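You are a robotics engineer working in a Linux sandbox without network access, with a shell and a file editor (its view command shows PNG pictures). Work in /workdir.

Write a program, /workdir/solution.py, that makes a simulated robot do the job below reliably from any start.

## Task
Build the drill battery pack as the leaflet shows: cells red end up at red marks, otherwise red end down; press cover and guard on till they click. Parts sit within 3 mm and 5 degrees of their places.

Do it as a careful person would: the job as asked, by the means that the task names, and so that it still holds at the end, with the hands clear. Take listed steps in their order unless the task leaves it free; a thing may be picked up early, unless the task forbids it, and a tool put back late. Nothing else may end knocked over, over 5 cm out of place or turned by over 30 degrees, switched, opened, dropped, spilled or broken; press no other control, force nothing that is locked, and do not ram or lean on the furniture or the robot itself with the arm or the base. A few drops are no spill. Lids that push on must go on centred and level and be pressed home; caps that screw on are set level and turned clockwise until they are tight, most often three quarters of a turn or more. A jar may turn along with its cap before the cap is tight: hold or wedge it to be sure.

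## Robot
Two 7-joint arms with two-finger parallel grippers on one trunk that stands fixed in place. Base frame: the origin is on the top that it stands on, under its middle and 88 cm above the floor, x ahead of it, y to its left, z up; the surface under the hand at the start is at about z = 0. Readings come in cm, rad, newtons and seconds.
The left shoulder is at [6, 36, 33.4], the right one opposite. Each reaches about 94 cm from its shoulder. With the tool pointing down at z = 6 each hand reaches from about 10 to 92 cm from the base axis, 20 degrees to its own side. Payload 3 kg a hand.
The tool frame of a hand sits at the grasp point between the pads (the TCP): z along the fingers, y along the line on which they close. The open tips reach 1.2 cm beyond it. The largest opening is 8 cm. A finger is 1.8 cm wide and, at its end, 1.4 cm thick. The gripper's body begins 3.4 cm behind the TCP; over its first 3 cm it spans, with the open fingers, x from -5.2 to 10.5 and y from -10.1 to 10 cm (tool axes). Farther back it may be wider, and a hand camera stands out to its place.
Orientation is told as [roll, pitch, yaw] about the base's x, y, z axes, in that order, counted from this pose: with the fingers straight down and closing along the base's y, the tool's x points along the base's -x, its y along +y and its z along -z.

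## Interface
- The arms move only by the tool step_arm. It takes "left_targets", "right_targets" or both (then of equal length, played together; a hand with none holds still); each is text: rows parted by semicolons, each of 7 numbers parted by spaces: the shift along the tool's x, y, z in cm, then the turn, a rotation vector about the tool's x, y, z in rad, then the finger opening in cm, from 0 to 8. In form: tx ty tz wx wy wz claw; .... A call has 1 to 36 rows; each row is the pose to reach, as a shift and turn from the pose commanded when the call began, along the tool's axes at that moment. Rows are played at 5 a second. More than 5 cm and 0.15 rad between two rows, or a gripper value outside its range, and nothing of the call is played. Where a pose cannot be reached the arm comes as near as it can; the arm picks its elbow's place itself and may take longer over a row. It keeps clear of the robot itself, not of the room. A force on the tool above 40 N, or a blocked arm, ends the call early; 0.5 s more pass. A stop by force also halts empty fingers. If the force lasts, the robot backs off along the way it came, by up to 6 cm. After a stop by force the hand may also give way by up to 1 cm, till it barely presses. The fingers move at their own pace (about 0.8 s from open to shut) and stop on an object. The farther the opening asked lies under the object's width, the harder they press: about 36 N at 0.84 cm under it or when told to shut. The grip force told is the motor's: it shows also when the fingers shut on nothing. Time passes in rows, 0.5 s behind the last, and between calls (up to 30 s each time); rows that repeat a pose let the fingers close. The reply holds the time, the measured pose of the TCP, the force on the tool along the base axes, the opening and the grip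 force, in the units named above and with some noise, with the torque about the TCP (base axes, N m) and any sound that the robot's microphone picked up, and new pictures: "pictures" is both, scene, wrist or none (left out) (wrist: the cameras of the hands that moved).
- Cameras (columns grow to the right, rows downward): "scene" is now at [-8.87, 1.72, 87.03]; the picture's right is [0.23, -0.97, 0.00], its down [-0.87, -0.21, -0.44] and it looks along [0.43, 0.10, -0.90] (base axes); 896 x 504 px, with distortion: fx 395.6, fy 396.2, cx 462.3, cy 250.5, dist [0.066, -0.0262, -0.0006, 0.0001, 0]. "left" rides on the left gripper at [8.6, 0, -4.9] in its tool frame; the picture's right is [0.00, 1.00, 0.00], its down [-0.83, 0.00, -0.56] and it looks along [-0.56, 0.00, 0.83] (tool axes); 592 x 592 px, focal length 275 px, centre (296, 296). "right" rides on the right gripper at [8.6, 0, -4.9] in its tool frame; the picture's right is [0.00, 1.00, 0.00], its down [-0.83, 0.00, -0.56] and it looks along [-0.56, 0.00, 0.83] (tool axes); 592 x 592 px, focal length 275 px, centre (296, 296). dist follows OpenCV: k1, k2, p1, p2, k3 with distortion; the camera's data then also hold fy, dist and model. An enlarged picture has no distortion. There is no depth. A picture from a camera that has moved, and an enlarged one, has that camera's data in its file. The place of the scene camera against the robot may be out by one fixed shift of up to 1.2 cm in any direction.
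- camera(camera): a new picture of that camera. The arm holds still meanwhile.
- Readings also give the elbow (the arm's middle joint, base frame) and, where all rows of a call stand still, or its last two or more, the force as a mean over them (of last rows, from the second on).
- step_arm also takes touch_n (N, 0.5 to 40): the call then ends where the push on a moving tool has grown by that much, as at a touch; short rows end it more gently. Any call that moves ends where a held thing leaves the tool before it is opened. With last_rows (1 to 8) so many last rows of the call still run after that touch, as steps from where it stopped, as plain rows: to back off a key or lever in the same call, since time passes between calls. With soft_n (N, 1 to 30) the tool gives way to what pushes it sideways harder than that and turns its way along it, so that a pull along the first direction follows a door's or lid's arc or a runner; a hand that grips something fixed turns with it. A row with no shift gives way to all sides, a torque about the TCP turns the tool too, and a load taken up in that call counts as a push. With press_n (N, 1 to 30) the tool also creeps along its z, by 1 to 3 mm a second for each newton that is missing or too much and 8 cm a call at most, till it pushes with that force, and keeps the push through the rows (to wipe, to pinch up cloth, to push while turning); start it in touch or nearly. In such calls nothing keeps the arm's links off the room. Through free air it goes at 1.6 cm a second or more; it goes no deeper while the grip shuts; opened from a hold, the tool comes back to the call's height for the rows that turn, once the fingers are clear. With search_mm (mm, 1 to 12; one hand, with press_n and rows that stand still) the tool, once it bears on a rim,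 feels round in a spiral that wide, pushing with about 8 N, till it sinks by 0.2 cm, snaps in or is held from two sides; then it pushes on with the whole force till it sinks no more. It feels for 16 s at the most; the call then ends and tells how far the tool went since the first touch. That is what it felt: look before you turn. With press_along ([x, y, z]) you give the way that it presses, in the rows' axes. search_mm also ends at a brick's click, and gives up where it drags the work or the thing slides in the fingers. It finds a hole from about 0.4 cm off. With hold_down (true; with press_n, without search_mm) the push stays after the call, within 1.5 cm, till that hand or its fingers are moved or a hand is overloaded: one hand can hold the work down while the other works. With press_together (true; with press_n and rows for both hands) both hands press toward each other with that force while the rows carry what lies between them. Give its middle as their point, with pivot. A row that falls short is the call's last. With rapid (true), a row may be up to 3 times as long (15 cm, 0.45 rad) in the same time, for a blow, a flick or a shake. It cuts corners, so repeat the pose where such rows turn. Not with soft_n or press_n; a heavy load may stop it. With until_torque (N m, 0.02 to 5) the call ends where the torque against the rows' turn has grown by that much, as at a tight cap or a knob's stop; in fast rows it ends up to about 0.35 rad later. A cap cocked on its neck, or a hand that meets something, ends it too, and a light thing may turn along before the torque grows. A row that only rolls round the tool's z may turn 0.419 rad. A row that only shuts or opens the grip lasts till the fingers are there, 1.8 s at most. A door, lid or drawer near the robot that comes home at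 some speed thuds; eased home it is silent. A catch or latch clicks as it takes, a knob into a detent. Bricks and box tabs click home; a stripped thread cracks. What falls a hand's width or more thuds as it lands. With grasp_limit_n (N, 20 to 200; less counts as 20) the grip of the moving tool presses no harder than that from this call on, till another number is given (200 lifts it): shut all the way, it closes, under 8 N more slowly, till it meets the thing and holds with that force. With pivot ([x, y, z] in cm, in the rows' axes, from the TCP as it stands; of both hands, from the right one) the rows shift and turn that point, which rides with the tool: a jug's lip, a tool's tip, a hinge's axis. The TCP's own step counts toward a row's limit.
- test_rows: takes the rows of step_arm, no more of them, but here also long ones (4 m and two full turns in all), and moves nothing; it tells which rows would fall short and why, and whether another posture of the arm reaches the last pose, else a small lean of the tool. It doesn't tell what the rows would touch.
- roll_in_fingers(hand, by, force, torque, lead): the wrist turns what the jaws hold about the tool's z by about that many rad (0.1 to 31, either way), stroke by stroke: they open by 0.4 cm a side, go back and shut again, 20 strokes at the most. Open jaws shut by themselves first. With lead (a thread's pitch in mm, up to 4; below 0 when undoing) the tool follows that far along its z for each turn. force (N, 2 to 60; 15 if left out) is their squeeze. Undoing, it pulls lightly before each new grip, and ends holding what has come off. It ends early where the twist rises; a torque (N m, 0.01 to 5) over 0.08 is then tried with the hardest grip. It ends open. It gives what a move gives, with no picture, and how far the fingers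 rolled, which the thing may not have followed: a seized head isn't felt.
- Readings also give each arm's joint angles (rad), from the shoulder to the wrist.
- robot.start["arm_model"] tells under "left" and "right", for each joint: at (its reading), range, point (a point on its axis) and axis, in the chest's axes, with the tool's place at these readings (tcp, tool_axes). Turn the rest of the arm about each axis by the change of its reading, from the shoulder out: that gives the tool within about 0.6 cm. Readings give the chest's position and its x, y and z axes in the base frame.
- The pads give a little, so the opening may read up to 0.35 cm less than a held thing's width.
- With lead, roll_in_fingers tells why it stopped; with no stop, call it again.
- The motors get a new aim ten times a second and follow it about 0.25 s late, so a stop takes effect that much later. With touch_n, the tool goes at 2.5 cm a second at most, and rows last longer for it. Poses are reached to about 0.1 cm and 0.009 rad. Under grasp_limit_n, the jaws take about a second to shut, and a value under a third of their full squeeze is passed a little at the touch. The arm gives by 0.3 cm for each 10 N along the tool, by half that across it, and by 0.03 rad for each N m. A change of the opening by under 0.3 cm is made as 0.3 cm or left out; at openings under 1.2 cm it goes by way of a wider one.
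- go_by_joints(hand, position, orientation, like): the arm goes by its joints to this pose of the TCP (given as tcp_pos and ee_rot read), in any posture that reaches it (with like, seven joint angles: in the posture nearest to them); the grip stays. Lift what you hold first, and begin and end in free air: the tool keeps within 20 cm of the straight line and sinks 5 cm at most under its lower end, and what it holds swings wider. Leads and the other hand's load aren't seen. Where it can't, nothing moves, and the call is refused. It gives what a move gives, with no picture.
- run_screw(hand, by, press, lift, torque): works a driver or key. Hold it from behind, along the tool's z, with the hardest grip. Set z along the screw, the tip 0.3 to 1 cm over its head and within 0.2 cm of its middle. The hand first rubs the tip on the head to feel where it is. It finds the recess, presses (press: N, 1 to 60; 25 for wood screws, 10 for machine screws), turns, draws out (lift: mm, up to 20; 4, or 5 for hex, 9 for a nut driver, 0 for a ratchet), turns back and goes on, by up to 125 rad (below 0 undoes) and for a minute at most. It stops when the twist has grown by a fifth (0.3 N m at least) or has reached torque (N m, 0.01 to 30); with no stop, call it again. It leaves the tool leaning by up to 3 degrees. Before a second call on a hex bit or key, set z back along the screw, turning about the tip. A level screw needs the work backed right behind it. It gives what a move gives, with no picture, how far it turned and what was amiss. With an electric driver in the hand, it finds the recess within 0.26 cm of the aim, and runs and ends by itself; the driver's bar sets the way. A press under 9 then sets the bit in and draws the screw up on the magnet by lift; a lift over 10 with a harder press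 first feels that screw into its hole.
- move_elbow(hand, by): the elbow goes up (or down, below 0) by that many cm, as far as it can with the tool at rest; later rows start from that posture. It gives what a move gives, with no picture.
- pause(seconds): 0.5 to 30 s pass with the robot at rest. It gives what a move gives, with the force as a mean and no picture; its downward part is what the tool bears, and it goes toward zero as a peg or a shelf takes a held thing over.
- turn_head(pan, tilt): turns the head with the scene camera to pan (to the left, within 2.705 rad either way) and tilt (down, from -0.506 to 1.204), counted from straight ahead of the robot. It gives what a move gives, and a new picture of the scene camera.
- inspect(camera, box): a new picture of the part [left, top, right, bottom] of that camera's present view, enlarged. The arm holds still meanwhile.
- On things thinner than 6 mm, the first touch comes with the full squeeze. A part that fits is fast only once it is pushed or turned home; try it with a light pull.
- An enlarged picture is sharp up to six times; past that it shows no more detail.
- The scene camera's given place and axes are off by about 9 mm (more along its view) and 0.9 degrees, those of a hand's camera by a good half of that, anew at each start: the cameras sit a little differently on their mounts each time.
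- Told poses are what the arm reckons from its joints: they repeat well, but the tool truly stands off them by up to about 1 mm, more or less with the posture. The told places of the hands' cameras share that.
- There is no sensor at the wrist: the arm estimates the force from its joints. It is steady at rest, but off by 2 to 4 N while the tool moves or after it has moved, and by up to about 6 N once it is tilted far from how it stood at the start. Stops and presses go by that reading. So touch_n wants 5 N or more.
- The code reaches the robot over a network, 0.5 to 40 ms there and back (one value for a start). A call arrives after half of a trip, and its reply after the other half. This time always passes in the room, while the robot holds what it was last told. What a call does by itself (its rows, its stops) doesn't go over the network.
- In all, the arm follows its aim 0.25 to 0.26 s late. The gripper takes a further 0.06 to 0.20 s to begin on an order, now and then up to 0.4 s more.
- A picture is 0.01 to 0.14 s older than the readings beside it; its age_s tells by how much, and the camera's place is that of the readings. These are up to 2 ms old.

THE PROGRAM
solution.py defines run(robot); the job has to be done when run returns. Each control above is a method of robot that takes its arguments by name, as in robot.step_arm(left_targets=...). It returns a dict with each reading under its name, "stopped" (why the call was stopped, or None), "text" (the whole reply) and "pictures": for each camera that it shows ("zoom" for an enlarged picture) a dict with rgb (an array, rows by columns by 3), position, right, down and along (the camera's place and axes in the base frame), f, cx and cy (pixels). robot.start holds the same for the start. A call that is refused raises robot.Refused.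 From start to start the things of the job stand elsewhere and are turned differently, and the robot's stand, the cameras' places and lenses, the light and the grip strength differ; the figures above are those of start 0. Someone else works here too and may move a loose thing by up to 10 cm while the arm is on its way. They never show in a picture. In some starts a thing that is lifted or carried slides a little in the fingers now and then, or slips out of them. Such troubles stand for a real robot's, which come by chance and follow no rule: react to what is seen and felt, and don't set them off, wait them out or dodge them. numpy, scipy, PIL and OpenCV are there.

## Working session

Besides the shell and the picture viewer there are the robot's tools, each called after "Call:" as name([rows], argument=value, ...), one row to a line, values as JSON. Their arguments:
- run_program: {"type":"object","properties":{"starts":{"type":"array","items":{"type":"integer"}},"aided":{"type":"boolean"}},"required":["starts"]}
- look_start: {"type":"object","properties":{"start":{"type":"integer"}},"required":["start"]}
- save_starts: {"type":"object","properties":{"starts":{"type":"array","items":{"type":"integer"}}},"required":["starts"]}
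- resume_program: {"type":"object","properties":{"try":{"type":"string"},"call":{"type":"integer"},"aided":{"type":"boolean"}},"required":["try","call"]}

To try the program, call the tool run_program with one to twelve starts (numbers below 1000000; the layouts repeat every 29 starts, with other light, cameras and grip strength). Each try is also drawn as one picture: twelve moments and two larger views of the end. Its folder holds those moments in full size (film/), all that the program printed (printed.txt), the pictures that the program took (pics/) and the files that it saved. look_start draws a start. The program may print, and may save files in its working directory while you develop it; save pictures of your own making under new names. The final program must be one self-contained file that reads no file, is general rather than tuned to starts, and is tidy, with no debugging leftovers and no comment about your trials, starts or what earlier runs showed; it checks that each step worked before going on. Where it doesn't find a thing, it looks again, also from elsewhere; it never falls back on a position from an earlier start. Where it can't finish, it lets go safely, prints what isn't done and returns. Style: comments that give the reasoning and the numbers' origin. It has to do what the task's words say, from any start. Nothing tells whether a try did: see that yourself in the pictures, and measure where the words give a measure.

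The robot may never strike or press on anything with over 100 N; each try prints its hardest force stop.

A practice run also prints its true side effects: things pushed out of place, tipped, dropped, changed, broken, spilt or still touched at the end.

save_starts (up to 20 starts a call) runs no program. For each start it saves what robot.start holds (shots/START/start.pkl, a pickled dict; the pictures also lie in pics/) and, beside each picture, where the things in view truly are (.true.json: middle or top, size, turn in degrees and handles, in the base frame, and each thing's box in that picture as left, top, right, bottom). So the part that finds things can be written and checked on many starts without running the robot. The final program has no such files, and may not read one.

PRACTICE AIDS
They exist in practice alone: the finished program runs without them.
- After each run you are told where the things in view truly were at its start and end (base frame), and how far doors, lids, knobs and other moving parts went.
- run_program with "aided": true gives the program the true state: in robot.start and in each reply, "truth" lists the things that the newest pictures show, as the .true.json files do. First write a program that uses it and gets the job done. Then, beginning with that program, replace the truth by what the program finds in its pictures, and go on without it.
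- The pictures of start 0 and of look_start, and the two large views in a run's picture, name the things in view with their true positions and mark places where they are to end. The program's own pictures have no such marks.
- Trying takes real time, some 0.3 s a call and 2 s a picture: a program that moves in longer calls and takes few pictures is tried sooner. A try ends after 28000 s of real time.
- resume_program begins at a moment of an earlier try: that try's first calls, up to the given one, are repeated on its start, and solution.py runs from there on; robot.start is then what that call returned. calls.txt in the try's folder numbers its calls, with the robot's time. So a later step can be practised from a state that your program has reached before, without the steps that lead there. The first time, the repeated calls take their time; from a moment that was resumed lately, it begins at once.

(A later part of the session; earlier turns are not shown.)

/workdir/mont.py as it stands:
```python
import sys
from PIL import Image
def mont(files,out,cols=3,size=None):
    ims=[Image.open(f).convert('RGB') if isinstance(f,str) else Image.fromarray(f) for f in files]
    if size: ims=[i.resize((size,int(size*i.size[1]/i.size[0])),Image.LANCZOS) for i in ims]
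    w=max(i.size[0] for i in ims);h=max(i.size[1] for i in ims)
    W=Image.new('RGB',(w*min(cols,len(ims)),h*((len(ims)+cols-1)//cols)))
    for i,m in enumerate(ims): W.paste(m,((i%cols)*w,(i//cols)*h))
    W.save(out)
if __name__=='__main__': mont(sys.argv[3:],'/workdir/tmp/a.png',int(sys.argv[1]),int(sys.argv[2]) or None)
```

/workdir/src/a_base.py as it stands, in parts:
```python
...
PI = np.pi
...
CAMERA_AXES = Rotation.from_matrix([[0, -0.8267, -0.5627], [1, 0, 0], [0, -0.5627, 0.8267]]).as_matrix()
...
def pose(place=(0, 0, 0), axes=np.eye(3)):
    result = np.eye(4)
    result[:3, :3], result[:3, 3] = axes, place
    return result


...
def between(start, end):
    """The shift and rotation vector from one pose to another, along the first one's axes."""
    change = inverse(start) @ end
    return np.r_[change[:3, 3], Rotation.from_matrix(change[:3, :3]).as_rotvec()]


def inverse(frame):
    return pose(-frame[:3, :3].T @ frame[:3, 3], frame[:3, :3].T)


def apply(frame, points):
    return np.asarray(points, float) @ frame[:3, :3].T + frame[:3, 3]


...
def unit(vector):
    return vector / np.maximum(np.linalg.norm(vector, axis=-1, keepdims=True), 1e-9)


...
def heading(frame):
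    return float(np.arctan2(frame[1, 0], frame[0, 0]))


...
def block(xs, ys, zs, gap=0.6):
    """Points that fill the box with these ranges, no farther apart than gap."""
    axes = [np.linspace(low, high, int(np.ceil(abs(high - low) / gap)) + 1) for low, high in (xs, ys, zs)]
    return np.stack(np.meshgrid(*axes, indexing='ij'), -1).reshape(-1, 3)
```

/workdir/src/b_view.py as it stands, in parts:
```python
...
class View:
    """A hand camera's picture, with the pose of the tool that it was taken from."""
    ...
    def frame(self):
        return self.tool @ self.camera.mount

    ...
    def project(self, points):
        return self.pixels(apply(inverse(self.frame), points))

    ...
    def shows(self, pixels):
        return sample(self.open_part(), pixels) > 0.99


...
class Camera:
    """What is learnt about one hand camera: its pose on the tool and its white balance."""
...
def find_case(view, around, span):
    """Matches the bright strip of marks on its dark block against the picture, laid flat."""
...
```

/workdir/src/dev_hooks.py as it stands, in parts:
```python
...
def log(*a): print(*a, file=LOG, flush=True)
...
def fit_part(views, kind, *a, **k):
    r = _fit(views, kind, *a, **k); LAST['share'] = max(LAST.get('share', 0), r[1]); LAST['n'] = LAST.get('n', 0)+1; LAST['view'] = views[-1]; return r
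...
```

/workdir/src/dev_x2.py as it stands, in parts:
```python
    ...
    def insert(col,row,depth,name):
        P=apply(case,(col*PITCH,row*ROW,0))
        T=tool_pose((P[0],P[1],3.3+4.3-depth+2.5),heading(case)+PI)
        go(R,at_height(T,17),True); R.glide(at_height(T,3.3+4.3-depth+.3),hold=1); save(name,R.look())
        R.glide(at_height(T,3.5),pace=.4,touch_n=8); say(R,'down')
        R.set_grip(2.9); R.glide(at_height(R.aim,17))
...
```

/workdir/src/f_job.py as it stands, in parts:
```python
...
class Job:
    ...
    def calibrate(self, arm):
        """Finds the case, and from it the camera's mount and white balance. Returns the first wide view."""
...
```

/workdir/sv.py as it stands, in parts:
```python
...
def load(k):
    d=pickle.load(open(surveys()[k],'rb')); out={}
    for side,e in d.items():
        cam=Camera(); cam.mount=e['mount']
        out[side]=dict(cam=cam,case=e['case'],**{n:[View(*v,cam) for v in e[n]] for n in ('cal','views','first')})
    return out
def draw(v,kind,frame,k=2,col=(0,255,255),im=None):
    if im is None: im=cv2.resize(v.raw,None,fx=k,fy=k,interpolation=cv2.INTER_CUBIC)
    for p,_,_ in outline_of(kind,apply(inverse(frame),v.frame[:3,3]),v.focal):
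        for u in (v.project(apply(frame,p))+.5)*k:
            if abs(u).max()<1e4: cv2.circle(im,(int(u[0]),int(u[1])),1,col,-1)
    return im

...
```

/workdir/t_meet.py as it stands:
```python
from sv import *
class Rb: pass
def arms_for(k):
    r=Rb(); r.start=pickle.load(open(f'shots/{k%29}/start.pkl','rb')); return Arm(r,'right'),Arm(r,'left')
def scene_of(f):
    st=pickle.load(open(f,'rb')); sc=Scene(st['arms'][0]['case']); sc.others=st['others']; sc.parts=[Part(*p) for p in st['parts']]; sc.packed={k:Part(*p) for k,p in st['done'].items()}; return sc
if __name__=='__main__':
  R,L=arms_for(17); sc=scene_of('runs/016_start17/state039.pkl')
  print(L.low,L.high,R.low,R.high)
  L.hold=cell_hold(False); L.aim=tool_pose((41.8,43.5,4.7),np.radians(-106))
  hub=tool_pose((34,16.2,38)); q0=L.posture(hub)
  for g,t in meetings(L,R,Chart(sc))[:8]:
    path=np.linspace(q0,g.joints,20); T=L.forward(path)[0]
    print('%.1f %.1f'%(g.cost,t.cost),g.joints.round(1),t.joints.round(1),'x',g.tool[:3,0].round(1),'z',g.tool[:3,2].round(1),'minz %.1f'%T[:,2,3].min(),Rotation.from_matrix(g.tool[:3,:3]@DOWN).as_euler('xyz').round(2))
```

```bash
cd /workdir && cat runs/022_start36/log.txt | cut -c1-200 | head -50; python mont.py 4 420 $(ls runs/022_start36/pics/*_{left,right}.png | head -16)
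```

```text
  #1 1.5 step r [38.01  3.69 29.79] o8.00 F [2.7, 1.0, -0.4] q [ 0.7 -0.1  0.2  2.2  0.   1.   0.9]  
  #2 2.4 step l [37.96 48.39 28.76] o8.00 F [0.7, -0.9, 0.7] q [-0.4 -0.6 -0.   2.8 -0.   1.  -0.4]  
  #3 4.2 go_b r [ 34.02 -16.21  38.01] o8.00 F [0.0, 0.3, 0.3] q [ 0.6 -0.7 -0.   2.6 -0.   1.2  0.6]  
  #4 7.1 go_b r [ 27.95 -55.76  48.01] o8.00 F [1.8, 0.8, 0.9] q [-0.7 -0.8  0.   2.4  0.   1.6 -0.7]  
  #5 9.2 go_b l [38.   18.93 28.04] o8.00 F [-0.3, -1.5, -1.6] q [ 0.4 -0.3 -0.   2.5  0.2  1.3  0.4]  
  #6 camera
  #7 12.3 go_b l [37.15 -1.9  17.01] o8.00 F [1.2, -1.5, -0.6] q [0.7 0.3 0.1 2.2 0.4 1.1 0.6]  
  #8 inspect
  #9 15.6 go_b l [34.   -2.59 19.99] o8.00 F [-0.9, -0.9, -0.4] q [ 1.9 -0.  -1.   2.5 -0.   0.7 -0.6]  
  #10 inspect
  #11 18.8 go_b l [34.86  0.   19.98] o8.00 F [-1.7, -1.3, 0.0] q [ 0.9 -0.  -0.1  2.5 -0.   0.7 -2.2]  
  #12 inspect
 cal left [27.817  2.936  3.233] -1.5683807600963984 [-0.42  -0.093 -0.912  0.005 -0.002  0.   ]
  #13 21.0 go_b l [40.81 26.98 33.97] o8.00 F [-1.4, -1.9, -1.4] q [ 0.3 -0.7 -0.   2.7 -0.   1.  -2.9]  
  #14 camera
  #15 22.8 go_b l [37.82 36.96 38.04] o8.00 F [-1.0, -1.8, -0.4] q [ 0.1 -0.9 -0.   2.7 -0.2  1.2 -2.1]  
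  #16 camera
  #17 26.4 go_b l [35.82 30.91 36.02] o8.00 F [-0.1, -2.2, -0.2] q [ 0.1 -0.5  0.   2.5  0.1  1.6  0.1]  
  #18 camera
  #19 27.6 go_b l [28.87 29.92 45.98] o8.00 F [0.8, -1.7, -1.8] q [ 0.2 -0.7  0.   2.4  0.1  1.9  0.2]  
  #20 camera
  #21 30.0 go_b l [27.99 55.81 48.03] o8.00 F [-0.2, -1.0, -1.3] q [-0.7 -0.8  0.   2.4  0.   1.6 -0.7]  
  #22 33.0 go_b r [ 34.   -16.2   37.98] o8.00 F [0.3, 0.1, -1.1] q [ 0.6 -0.7 -0.   2.6 -0.   1.2  0.6]  
  #23 34.8 go_b r [35.95  2.05 29.99] o8.00 F [1.2, -0.4, 1.2] q [ 0.6 -0.   0.2  2.2  0.2  1.2  0.7]  
  #24 camera
  #25 37.5 go_b r [33.78 -4.01 16.  ] o8.00 F [2.8, 0.0, 0.8] q [ 0.8  0.2 -0.1  2.3  0.4  1.2  0.4]  
  #26 inspect
  #27 39.9 go_b r [31.26  3.1  16.02] o8.00 F [1.2, 0.8, 1.1] q [ 0.9  0.1  0.1  2.5 -0.   0.6 -0.6]  
  #28 inspect
  #29 43.1 go_b r [26.91  2.98 16.  ] o8.00 F [1.2, 1.2, 0.5] q [ 0.4 -0.   0.7  2.6  0.   0.6 -2.1]  
  #30 inspect
 cal right [27.76   3.003  3.259] -1.5599635984184164 [ 0.161  0.082 -0.169  0.005  0.002 -0.017]
  #31 45.3 go_b r [40.75 16.01 29.97] o8.00 F [0.7, 0.8, -0.7] q [ 1.   0.2  0.   1.9 -0.1  1.  -2.1]  
  #32 camera
  #33 46.9 go_b r [39.26 -2.02 29.97] o8.00 F [1.0, 0.1, -0.1] q [ 0.8 -0.2 -0.   2.4 -0.   1.  -2.3]  
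  #34 camera
  #35 49.0 go_b r [ 37.84 -20.94  30.02] o8.00 F [1.4, -0.4, -0.8] q [ 0.5 -0.6 -0.   2.7 -0.   1.  -2.7]  
  #36 camera
  #37 54.0 go_b r [ 27.77 -18.91  38.  ] o8.00 F [3.0, -0.6, 1.2] q [ 0.5 -0.6  0.   2.5  0.2  1.7  0.5]  
  #38 camera
  #39 58.0 go_b r [25.85 11.01 37.99] o8.00 F [1.9, -0.3, 0.8] q [ 1.9 -0.  -0.9  2.   0.4  1.4  0.9]  
  #40 camera
 found False [('gu', 24.1, 16.8, 1.0), ('ce', 32.3, 19.1, 1.0), ('ce', 32.3, 24.3, 1.0), ('ce', 38.4, 29.5, 1.0), ('ce', 32.3, 34.6, 1.0), ('ce', 46.0, 19.4, 0.0), ('ce', 32.3, 29.4, -1.0), ('ce', 32.
END cpu 16
```

View /workdir/tmp/a.png

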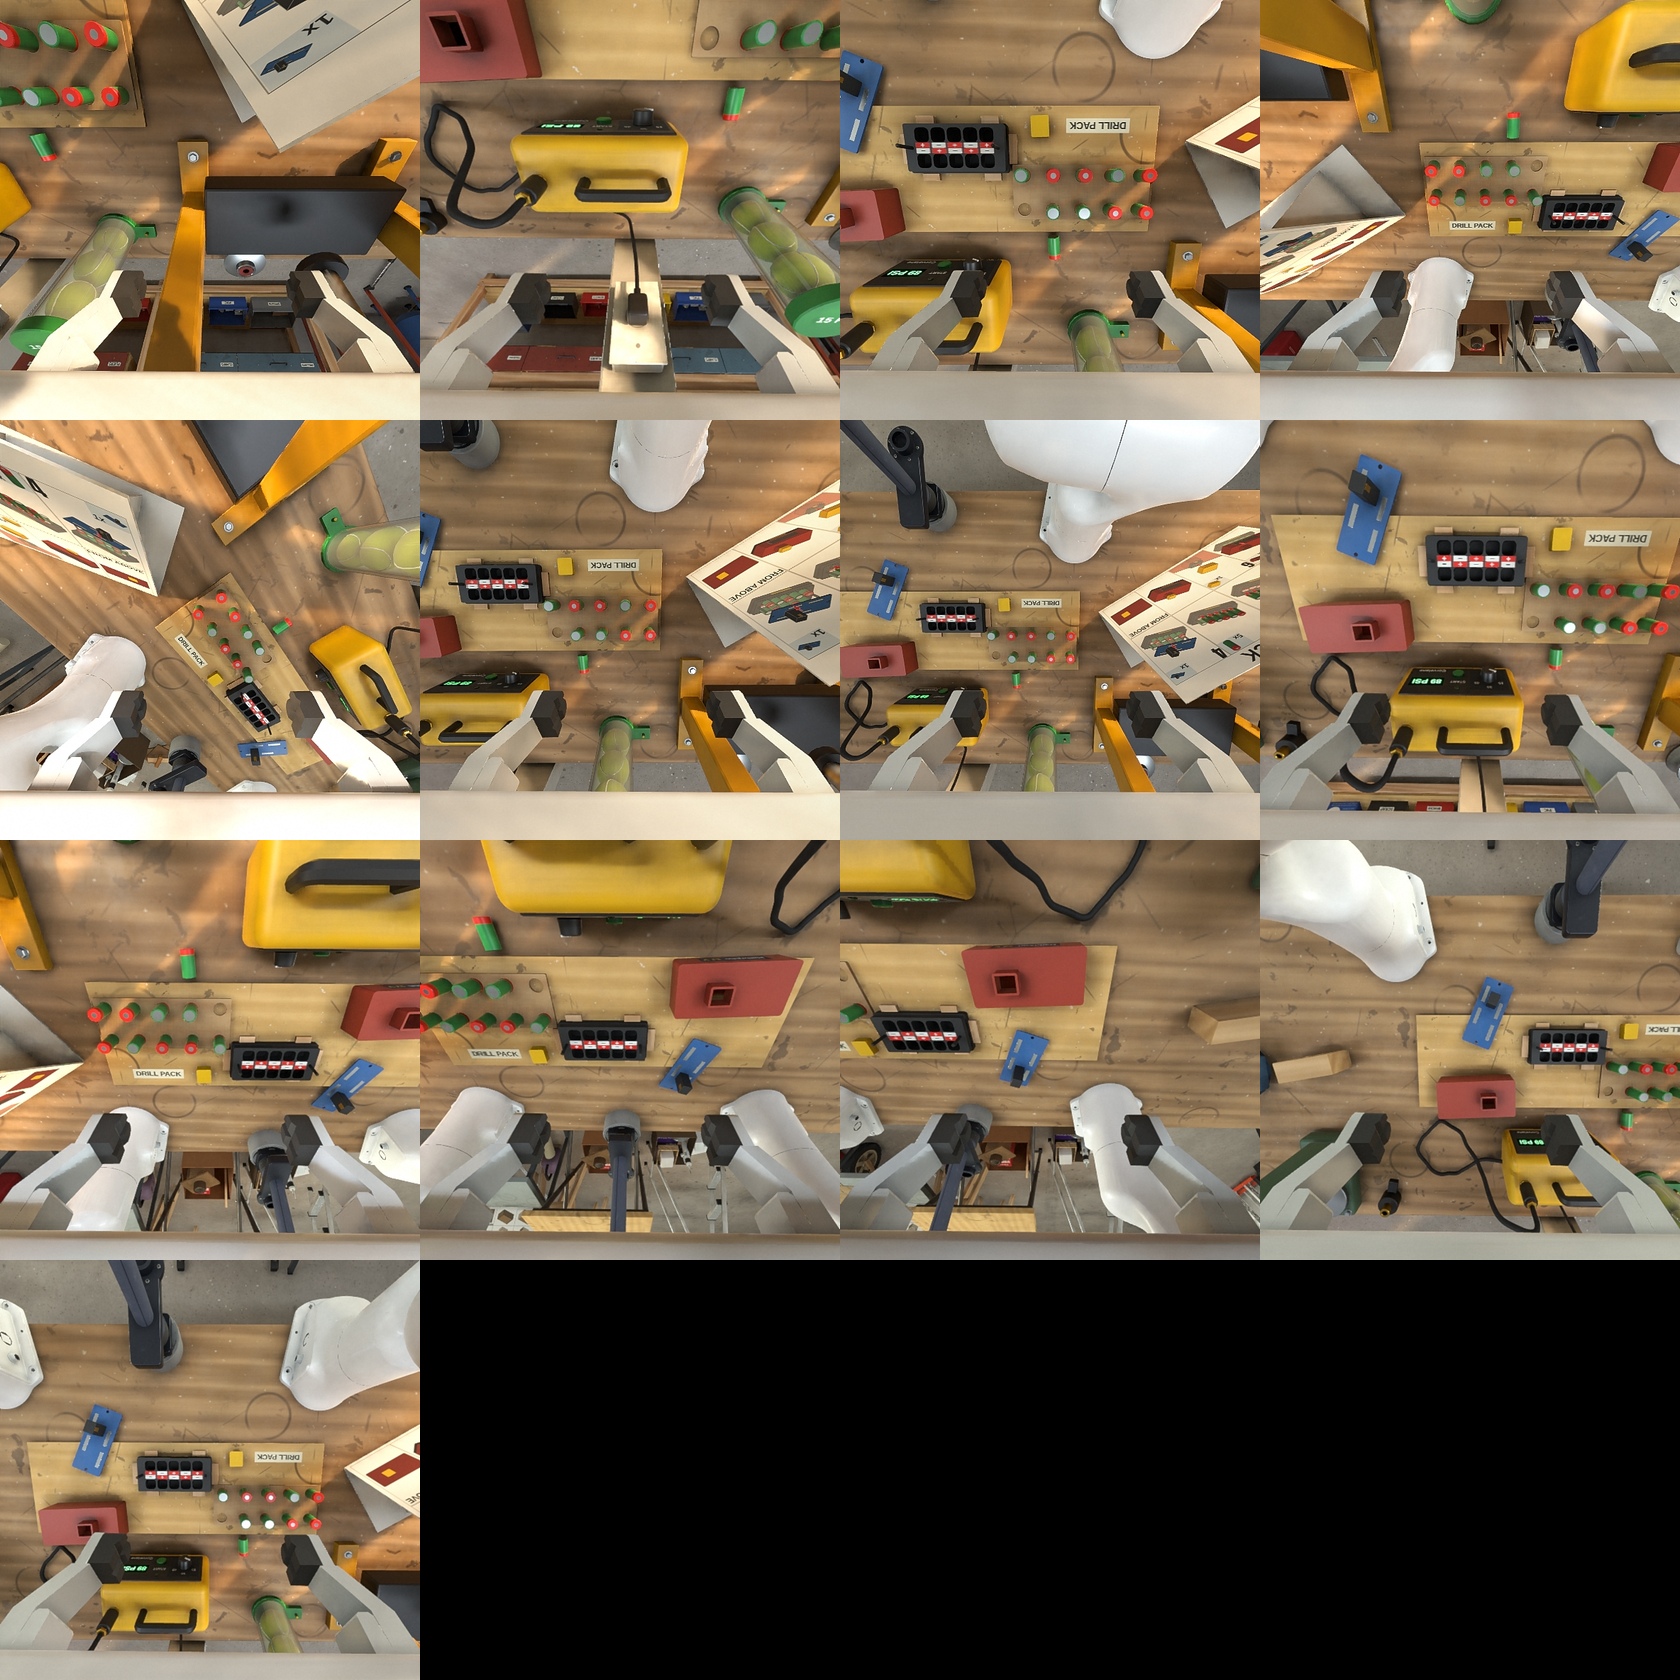

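```bash
cd /workdir && cat runs/022_start36/pics/024_right.json; echo; grep -h ' cal ' runs/02*/log.txt | awk '{print}' | cut -c1-150; grep -l dist runs/*/pics/*{left,right}.json shots/*/pics/*{left,right}.json | head
```

```text
 cal left [27.821 12.993  3.361] -1.5684753513595076 [ 0.192 -0.135 -0.599  0.008 -0.     0.001]
 cal right [27.805 13.007  3.315] -1.56949111968212 [-0.052  0.063  0.33  -0.003 -0.007  0.001]
 cal left [27.85  12.989  3.323] -1.5734402909197127 [ 0.021  0.526 -0.629 -0.009 -0.008  0.001]
 cal right [27.818 12.977  3.243] -1.5711724416740709 [-0.469 -1.122 -0.15  -0.007  0.002  0.005]
 cal left [27.803 13.037  3.292] -1.5646360588447539 [-0.386 -0.112 -0.228 -0.001  0.007 -0.   ]
 cal right [27.806 13.     3.327] -1.5708315205350678 [0.095 0.511 0.183 0.004 0.002 0.007]
 cal left [27.828  7.922  3.292] -1.5717945194949394 [-0.509  0.011 -0.927  0.008 -0.004  0.006]
 cal right [27.808  8.015  3.333] -1.5662369598192825 [-0.525  0.589 -1.208 -0.008 -0.001 -0.01 ]
 cal left [27.776 12.969  3.244] -1.5682802099781943 [-0.49   0.159 -1.108  0.001  0.003  0.011]
 cal right [27.772 13.049  3.32 ] -1.567726191862163 [ 0.227  0.255 -0.795 -0.001  0.002  0.001]
 cal left [27.812  3.002  3.311] -1.5677762577259529 [-0.373 -0.146 -0.886  0.009  0.01  -0.006]
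 cal right [27.805  3.006  3.287] -1.5650179701861853 [-0.243  0.633  0.865  0.    -0.004 -0.014]
 cal left [27.822  8.031  3.291] -1.572339931922114 [-0.152  0.543 -0.344 -0.002  0.     0.002]
 cal right [27.805  8.003  3.298] -1.5692742622639195 [ 0.172 -0.441  0.06  -0.001  0.006 -0.001]
 cal left [27.791 12.973  3.287] -1.5688898192691705 [-0.057 -0.218 -0.451 -0.01  -0.004  0.003]
 cal right [27.787 12.992  3.274] -1.5747362303834025 [ 0.06   0.178  0.453 -0.    -0.006  0.001]
 cal left [27.757 12.995  3.29 ] -1.5693351232676838 [ 0.123  0.187  0.633 -0.006 -0.01  -0.001]
 cal right [27.747 12.993  3.288] -1.5660114019308302 [ 0.12   0.585 -0.314  0.006 -0.003 -0.003]
 cal left [27.775 13.036  3.302] -1.5714296926204927 [-0.829  0.591 -0.274 -0.004  0.001  0.003]
 cal right [27.796 13.     3.27 ] -1.5693263261326746 [ 0.414 -0.091  0.069  0.006  0.006 -0.005]
 cal left [27.892  7.995  3.33 ] -1.568987256530964 [-0.409  0.341 -1.    -0.002  0.001  0.003]
 cal right [27.791  7.948  3.32 ] -1.5729185328238564 [ 0.659  0.233  0.236 -0.013  0.002 -0.004]
 cal left [27.757 12.957  3.286] -1.5672038190017779 [ 0.648  0.291  0.417  0.004  0.001 -0.006]
 cal right [27.791 13.022  3.359] -1.568803848299386 [-0.133 -0.638 -0.525 -0.001  0.    -0.   ]
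 cal left [27.744 13.005  3.297] -1.569730021144674 [ 0.209 -0.247 -0.332 -0.007 -0.006 -0.001]
 cal right [27.809 13.034  3.287] -1.5701273474193036 [-0.004  0.046  1.954 -0.005  0.001  0.005]
 cal left [27.817  2.936  3.233] -1.5683807600963984 [-0.42  -0.093 -0.912  0.005 -0.002  0.   ]
 cal right [27.76   3.003  3.259] -1.5599635984184164 [ 0.161  0.082 -0.169  0.005  0.002 -0.017]
 cal left [27.772 13.022  3.251] -1.5707694650260706 [ 0.192 -0.146 -0.863 -0.009 -0.002  0.   ]
 cal right [27.839 12.975  3.321] -1.574600224600075 [-0.196 -0.368  0.297 -0.002 -0.002 -0.002]
 cal left [27.749 12.964  3.29 ] -1.5695743855755022 [-0.083  0.016 -0.259  0.006  0.009  0.007]
 cal right [27.8   13.008  3.295] -1.5620662455838366 [-0.072  0.487 -0.021  0.002  0.    -0.011]
 cal left [27.801 13.03   3.285] -1.5758190211271321 [ 0.016  0.162 -0.931  0.001  0.001 -0.002]
 cal right [27.818 13.005  3.289] -1.570584003430223 [ 0.098 -0.763  0.152 -0.002 -0.006  0.005]
 cal left [27.829 12.991  3.248] -1.5695224774526055 [ 0.366  0.32  -0.059  0.007  0.008 -0.001]
 cal right [27.826 12.989  3.322] -1.5735937229467087 [ 0.332 -0.011  0.071  0.001  0.004  0.001]
 cal left [27.773 13.056  3.285] -1.5696260010030492 [ 0.259  0.136  0.379  0.    -0.005 -0.006]
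 cal right [27.815 12.948  3.277] -1.5691544328028304 [-0.095 -0.073  0.767  0.005  0.004  0.002]
 cal left [27.863 13.012  3.265] -1.5715080110051982 [ 0.454  0.376 -0.241 -0.005 -0.012 -0.01 ]
 cal right [27.854 12.982  3.284] -1.56174670889793 [-0.421 -0.626 -0.609  0.009 -0.    -0.001]cat: runs/022_start36/pics/024_right.json: No such file or directory
```

```bash
cd /workdir && ls runs/022_start36/pics | tr '\n' ' '; cat runs/022_start36/pics/031_zoom.json 2>/dev/null || cat $(ls runs/022_start36/pics/*zoom.json | head -1); echo; cat runs/022_start36/calls.txt | head -12 | cut -c1-250
```

```text
000_left.json 000_left.png 000_right.json 000_right.png 000_scene.json 000_scene.png 007_left.json 007_left.png 010_zoom.json 010_zoom.png 012_zoom.json 012_zoom.png 015_zoom.json 015_zoom.png 017_left.json 017_left.png 019_left.json 019_left.png 022_left.json 022_left.png 024_left.json 024_left.png 029_right.json 029_right.png 031_zoom.json 031_zoom.png 034_zoom.json 034_zoom.png 036_zoom.json 036_zoom.png 039_right.json 039_right.png 041_right.json 041_right.png 043_right.json 043_right.png 046_right.json 046_right.png 048_right.json 048_right.png {"position": [29.34, -3.99, 24.9], "right": [0.0022, 1.0, 0.0029], "down": [1.0, -0.0022, -0.0027], "along": [-0.0027, 0.0029, -1.0], "f": 688.8, "cx": 80.3, "cy": 348.7, "age_s": 0.087}
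1 1.5 s step_arm
2 2.4 s step_arm
3 4.2 s go_by_joints
4 7.1 s go_by_joints
5 9.2 s go_by_joints
6 9.2 s camera
7 12.3 s go_by_joints
8 12.3 s inspect
9 15.6 s go_by_joints
10 15.6 s inspect
11 18.8 s go_by_joints
12 18.8 s inspect
```

```bash
cd /workdir && cat > t_cal2.py <<'E'
from t_meet import *
import json,re
from PIL import Image
def run_views(d,upto=41):
    pics=[f for f in sorted(glob.glob(d+'/pics/*.json')) if not os.path.basename(f).startswith('000')]; out=[]; last=None; cams={'l':Camera(),'r':Camera()}
    for l in open(d+'/log.txt'):
        m=re.match(r'  #(\d+) \S+ (step|go_b) ([lr]) \[(.*?)\] o(\S+)',l)
        if m: last=(m[3],np.array(m[4].split(),float),float(m[5]))
        m=re.match(r'  #(\d+) (camera|inspect)',l)
        if m:
            if int(m[1])>upto: break
            f=pics.pop(0); p=json.load(open(f)); p['rgb']=np.array(Image.open(f[:-4]+'png').convert('RGB'))
            axes=Rotation.from_matrix(np.array([p['right'],p['down'],p['along']]).T).as_matrix()
            v=View(p,pose(last[1],axes@CAMERA_AXES.T),last[2],cams[last[0]]); v.side=last[0]; v.kind=m[2]; out.append(v)
    return out
if __name__=='__main__':
  for d in sorted(glob.glob('runs/02[012]_*')):
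    vs=run_views(d); txt=d[-7:]
    for side in 'lr':
        V=[v for v in vs if v.side==side]; cam=V[0].camera; S=[]
        case=find_case(V[0],V[0].tool[:2,3]-(6,0),30); res=[]
        for n,v in enumerate(V):
            if n>3 and not v.shows(v.project(apply(case,block((-8,8),(-4,4),(0,0),20)))).all(): continue
            rough=find_case(v,case[:2,3],10)
            if rough is None: continue
            seen,sh=fit_part([v],'case',rough,[1,1,1,.1,.1,.1],(0.5,0.25,0.12,0.08)); S.append((v,inverse(v.frame)@seen)); case,miss=calibrate(cam,S)
            if n==3: res.append('%5.1f m%.2f'%((heading(case)+PI/2)*1e3,miss))
        txt+='  %s: %s -> %5.1f m%.2f n%d %s'%(side,res[0],(heading(case)+PI/2)*1e3,miss,len(S),(case[:3,3]-(27.8,round((case[1,3]-3)/5)*5+3,3.3)).round(2))
    print(txt,flush=True)
E
python t_cal2.py
```

```text
_start0  l:   2.3 m0.02 ->   0.9 m0.04 n7 [ 0.03 -0.    0.07]  r:   1.3 m0.02 ->   1.0 m0.04 n9 [ 0.01 -0.    0.02]
_start2  l:  -2.7 m0.03 ->  -0.8 m0.06 n8 [ 0.02 -0.01 -0.04]  r:  -0.4 m0.02 ->  -0.8 m0.03 n9 [ 0.03 -0.03 -0.04]
start32  l:   6.2 m0.02 ->   1.0 m0.06 n8 [0.03 0.04 0.01]  r:  -0.0 m0.02 ->   0.7 m0.05 n9 [0.   0.01 0.03]
start37  l:  -1.0 m0.03 ->  -3.0 m0.07 n8 [ 0.01 -0.06 -0.04]  r:   5.2 m0.16 ->   0.7 m0.16 n9 [ 0.03  0.03 -0.01]
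start38  l:   2.5 m0.03 ->  -2.0 m0.05 n8 [-0.01  0.   -0.05]  r:   3.1 m0.03 ->   2.2 m0.06 n9 [0.01 0.01 0.06]
start39  l:   3.0 m0.02 ->   1.7 m0.11 n8 [0.01 0.02 0.08]  r:   5.8 m0.04 ->   0.3 m0.08 n9 [-0.01  0.03 -0.06]
start40  l:  -1.5 m0.02 ->  -0.8 m0.04 n8 [ 0.01  0.04 -0.02]  r:   1.5 m0.03 ->   1.3 m0.05 n9 [ 0.02  0.02 -0.03]
start42  l:   1.9 m0.03 ->  -0.7 m0.07 n8 [-0.   -0.02 -0.03]  r:  -3.7 m0.03 ->   1.2 m0.05 n9 [-0.01 -0.02  0.01]
start48  l:   1.5 m0.02 ->  -0.4 m0.07 n8 [-0.04  0.01  0.01]  r:   4.8 m0.10 ->   1.2 m0.11 n9 [-0.04 -0.02 -0.03]
start55  l:  -0.6 m0.02 ->  -1.1 m0.07 n8 [-0.04  0.03 -0.03]  r:   1.5 m0.03 ->   0.2 m0.04 n9 [-0.01  0.   -0.02]
start30  l:   1.8 m0.03 ->  -0.2 m0.07 n8 [ 0.08  0.01 -0.01]  r:  -2.1 m0.08 ->   0.2 m0.10 n9 [-0.   -0.03  0.01]
start34  l:   3.6 m0.02 ->  -1.8 m0.07 n7 [-0.02 -0.02  0.01]  r:   2.0 m0.04 ->   2.0 m0.07 n9 [-0.   0.   0.1]
start35  l:   1.2 m0.02 ->  -0.8 m0.16 n7 [-0.05  0.01 -0.  ]  r:   0.7 m0.02 ->   0.0 m0.06 n9 [0.01 0.01 0.01]
start36  l:   2.5 m0.03 ->   1.7 m0.12 n8 [ 0.05 -0.09  0.01]  r:  10.8 m0.03 ->  -0.1 m0.05 n9 [-0.02 -0.   -0.09]
start43  l:   0.0 m0.01 ->  -0.5 m0.04 n7 [-0.04  0.03 -0.06]  r:  -3.7 m0.02 ->  -0.1 m0.06 n9 [ 0.01 -0.02  0.03]
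start49  l:   1.2 m0.02 ->  -1.6 m0.05 n8 [-0.04 -0.03  0.01]  r:   8.7 m0.04 ->   2.0 m0.06 n9 [ 0.05 -0.01  0.  ]
start51  l:  -5.0 m0.02 ->  -0.5 m0.06 n8 [-0.02 -0.   -0.05]  r:   0.2 m0.02 ->   0.6 m0.06 n9 [0.02 0.   0.01]
start52  l:   1.3 m0.02 ->  -0.1 m0.04 n7 [ 0.03 -0.   -0.05]  r:  -2.8 m0.02 ->   1.0 m0.05 n9 [ 0.04 -0.02  0.04]
start56  l:   1.2 m0.02 ->   1.3 m0.08 n8 [-0.03  0.04 -0.01]  r:   1.6 m0.03 ->   0.8 m0.06 n9 [ 0.02 -0.08 -0.01]
start57  l:  -0.7 m0.03 ->   1.6 m0.06 n7 [ 0.04  0.03 -0.06]  r:   9.0 m0.03 ->   0.1 m0.05 n9 [ 0.09 -0.02 -0.02]
```

```bash
cd /workdir && cat > tmp/c3.py <<'E'
import sys; sys.path.insert(0,'/workdir')
from t_cal2 import *
ims=[]
for d,side in (('runs/021_start37','r'),('runs/021_start48','r'),('runs/022_start35','l'),('runs/022_start30','r')):
    V=[v for v in run_views(d) if v.side==side]; cam=V[0].camera; S=[]; shs=[]
    case=find_case(V[0],V[0].tool[:2,3]-(6,0),30)
    for n,v in enumerate(V):
        if n>3 and not v.shows(v.project(apply(case,block((-8,8),(-4,4),(0,0),20)))).all(): continue
        rough=find_case(v,case[:2,3],10)
        if rough is None: continue
        seen,sh=fit_part([v],'case',rough,[1,1,1,.1,.1,.1],(0.5,0.25,0.12,0.08)); S.append((v,inverse(v.frame)@seen)); case,miss=calibrate(cam,S); shs.append(sh)
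    spots=block((-6,6),(-3,3),(0,0),6); print(d)
    for (v,seen),sh in zip(S,shs):
        m=np.linalg.norm(np.cross(unit(apply(seen,spots)),apply(inverse(v.frame)@case,spots)),axis=1)
        print('  ',v.kind,'share %.2f'%sh,'miss max %.2f mean %.2f'%(m.max(),m.mean()),between(case,v.frame@seen))
        if m.max()>.1: ims.append(cv2.resize(draw(v,'case',v.frame@seen,k=2),(700,700)))
cv2.imwrite('tmp/a.png',np.hstack(ims[:2])[...,::-1])
E
python tmp/c3.py
```

```text
runs/021_start37
   camera share 0.81 miss max 0.16 mean 0.13 [ 0.07   0.03   1.013  0.006 -0.074  0.   ]
   inspect share 0.99 miss max 0.04 mean 0.04 [ 0.034 -0.016  0.015  0.004 -0.003 -0.   ]
   inspect share 0.99 miss max 0.02 mean 0.01 [ 0.016  0.     0.     0.004  0.001 -0.001]
   inspect share 0.98 miss max 0.02 mean 0.01 [ 0.003 -0.017 -0.015  0.004  0.001 -0.   ]
   camera share 0.96 miss max 0.10 mean 0.05 [-0.105  0.143  0.173  0.022  0.012 -0.005]
   camera share 0.97 miss max 0.07 mean 0.04 [ 0.024  0.037  0.086  0.012 -0.019  0.006]
   camera share 0.97 miss max 0.04 mean 0.03 [-0.077 -0.074 -0.108  0.008 -0.     0.002]
   camera share 0.98 miss max 0.03 mean 0.02 [ 0.089 -0.014  0.164  0.008 -0.01  -0.003]
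   camera share 0.94 miss max 0.06 mean 0.04 [ 0.037  0.037 -0.05  -0.009  0.016  0.005]
runs/021_start48
   camera share 0.82 miss max 0.11 mean 0.08 [ 0.176  0.028  0.747 -0.01  -0.05   0.004]
   inspect share 0.99 miss max 0.03 mean 0.03 [-0.005 -0.006  0.066  0.003 -0.002 -0.001]
   inspect share 0.98 miss max 0.02 mean 0.02 [ 0.011 -0.012  0.042  0.002 -0.002  0.   ]
   inspect share 0.98 miss max 0.04 mean 0.02 [-0.026  0.014  0.033  0.004 -0.002  0.001]
   camera share 0.92 miss max 0.06 mean 0.05 [-0.08   0.157  0.201  0.016  0.011 -0.007]
   camera share 0.95 miss max 0.03 mean 0.03 [-0.003  0.034  0.039  0.009 -0.008  0.006]
   camera share 0.97 miss max 0.07 mean 0.04 [-0.092 -0.117 -0.162  0.003 -0.001  0.001]
   camera share 0.99 miss max 0.06 mean 0.04 [ 0.012  0.036 -0.028  0.002 -0.004 -0.002]
   camera share 0.97 miss max 0.05 mean 0.03 [ 0.044  0.015 -0.072 -0.001  0.015  0.002]
runs/022_start35
   camera share 0.96 miss max 0.03 mean 0.02 [-0.005 -0.018  0.032  0.007  0.011 -0.001]
   inspect share 1.00 miss max 0.02 mean 0.01 [ 0.006  0.    -0.005  0.004 -0.002  0.   ]
   inspect share 0.98 miss max 0.02 mean 0.01 [ 0.001 -0.004 -0.039  0.003 -0.001  0.001]
   inspect share 0.99 miss max 0.02 mean 0.01 [-0.002  0.024  0.015  0.002 -0.002  0.   ]
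   camera share 0.96 miss max 0.05 mean 0.03 [ 0.186 -0.186 -0.287  0.005 -0.006  0.003]
   camera share 0.86 miss max 0.16 mean 0.11 [-0.9    0.095  1.384  0.001  0.052  0.001]
   camera share 0.93 miss max 0.06 mean 0.04 [-0.248 -0.071  0.451 -0.     0.021  0.   ]
runs/022_start30
   camera share 0.84 miss max 0.10 mean 0.05 [ 0.054  0.032  0.449  0.008 -0.035  0.003]
   inspect share 1.00 miss max 0.02 mean 0.02 [ 0.01  -0.015  0.031  0.002 -0.001 -0.   ]
   inspect share 0.99 miss max 0.02 mean 0.01 [ 0.025 -0.003  0.033  0.002 -0.002 -0.   ]
   inspect share 0.98 miss max 0.02 mean 0.02 [ 0.009 -0.014  0.017  0.002 -0.001  0.   ]
   camera share 0.99 miss max 0.03 mean 0.02 [-0.042  0.058  0.083  0.007  0.004 -0.001]
   camera share 0.96 miss max 0.04 mean 0.02 [ 0.001  0.042  0.033  0.01  -0.005  0.001]
   camera share 0.98 miss max 0.02 mean 0.01 [-0.068 -0.054 -0.082  0.002  0.    -0.001]
   camera share 0.98 miss max 0.03 mean 0.02 [ 0.053 -0.006  0.117  0.007 -0.007 -0.003]
   camera share 0.94 miss max 0.02 mean 0.02 [-0.021 -0.007  0.053 -0.     0.008  0.   ]
```

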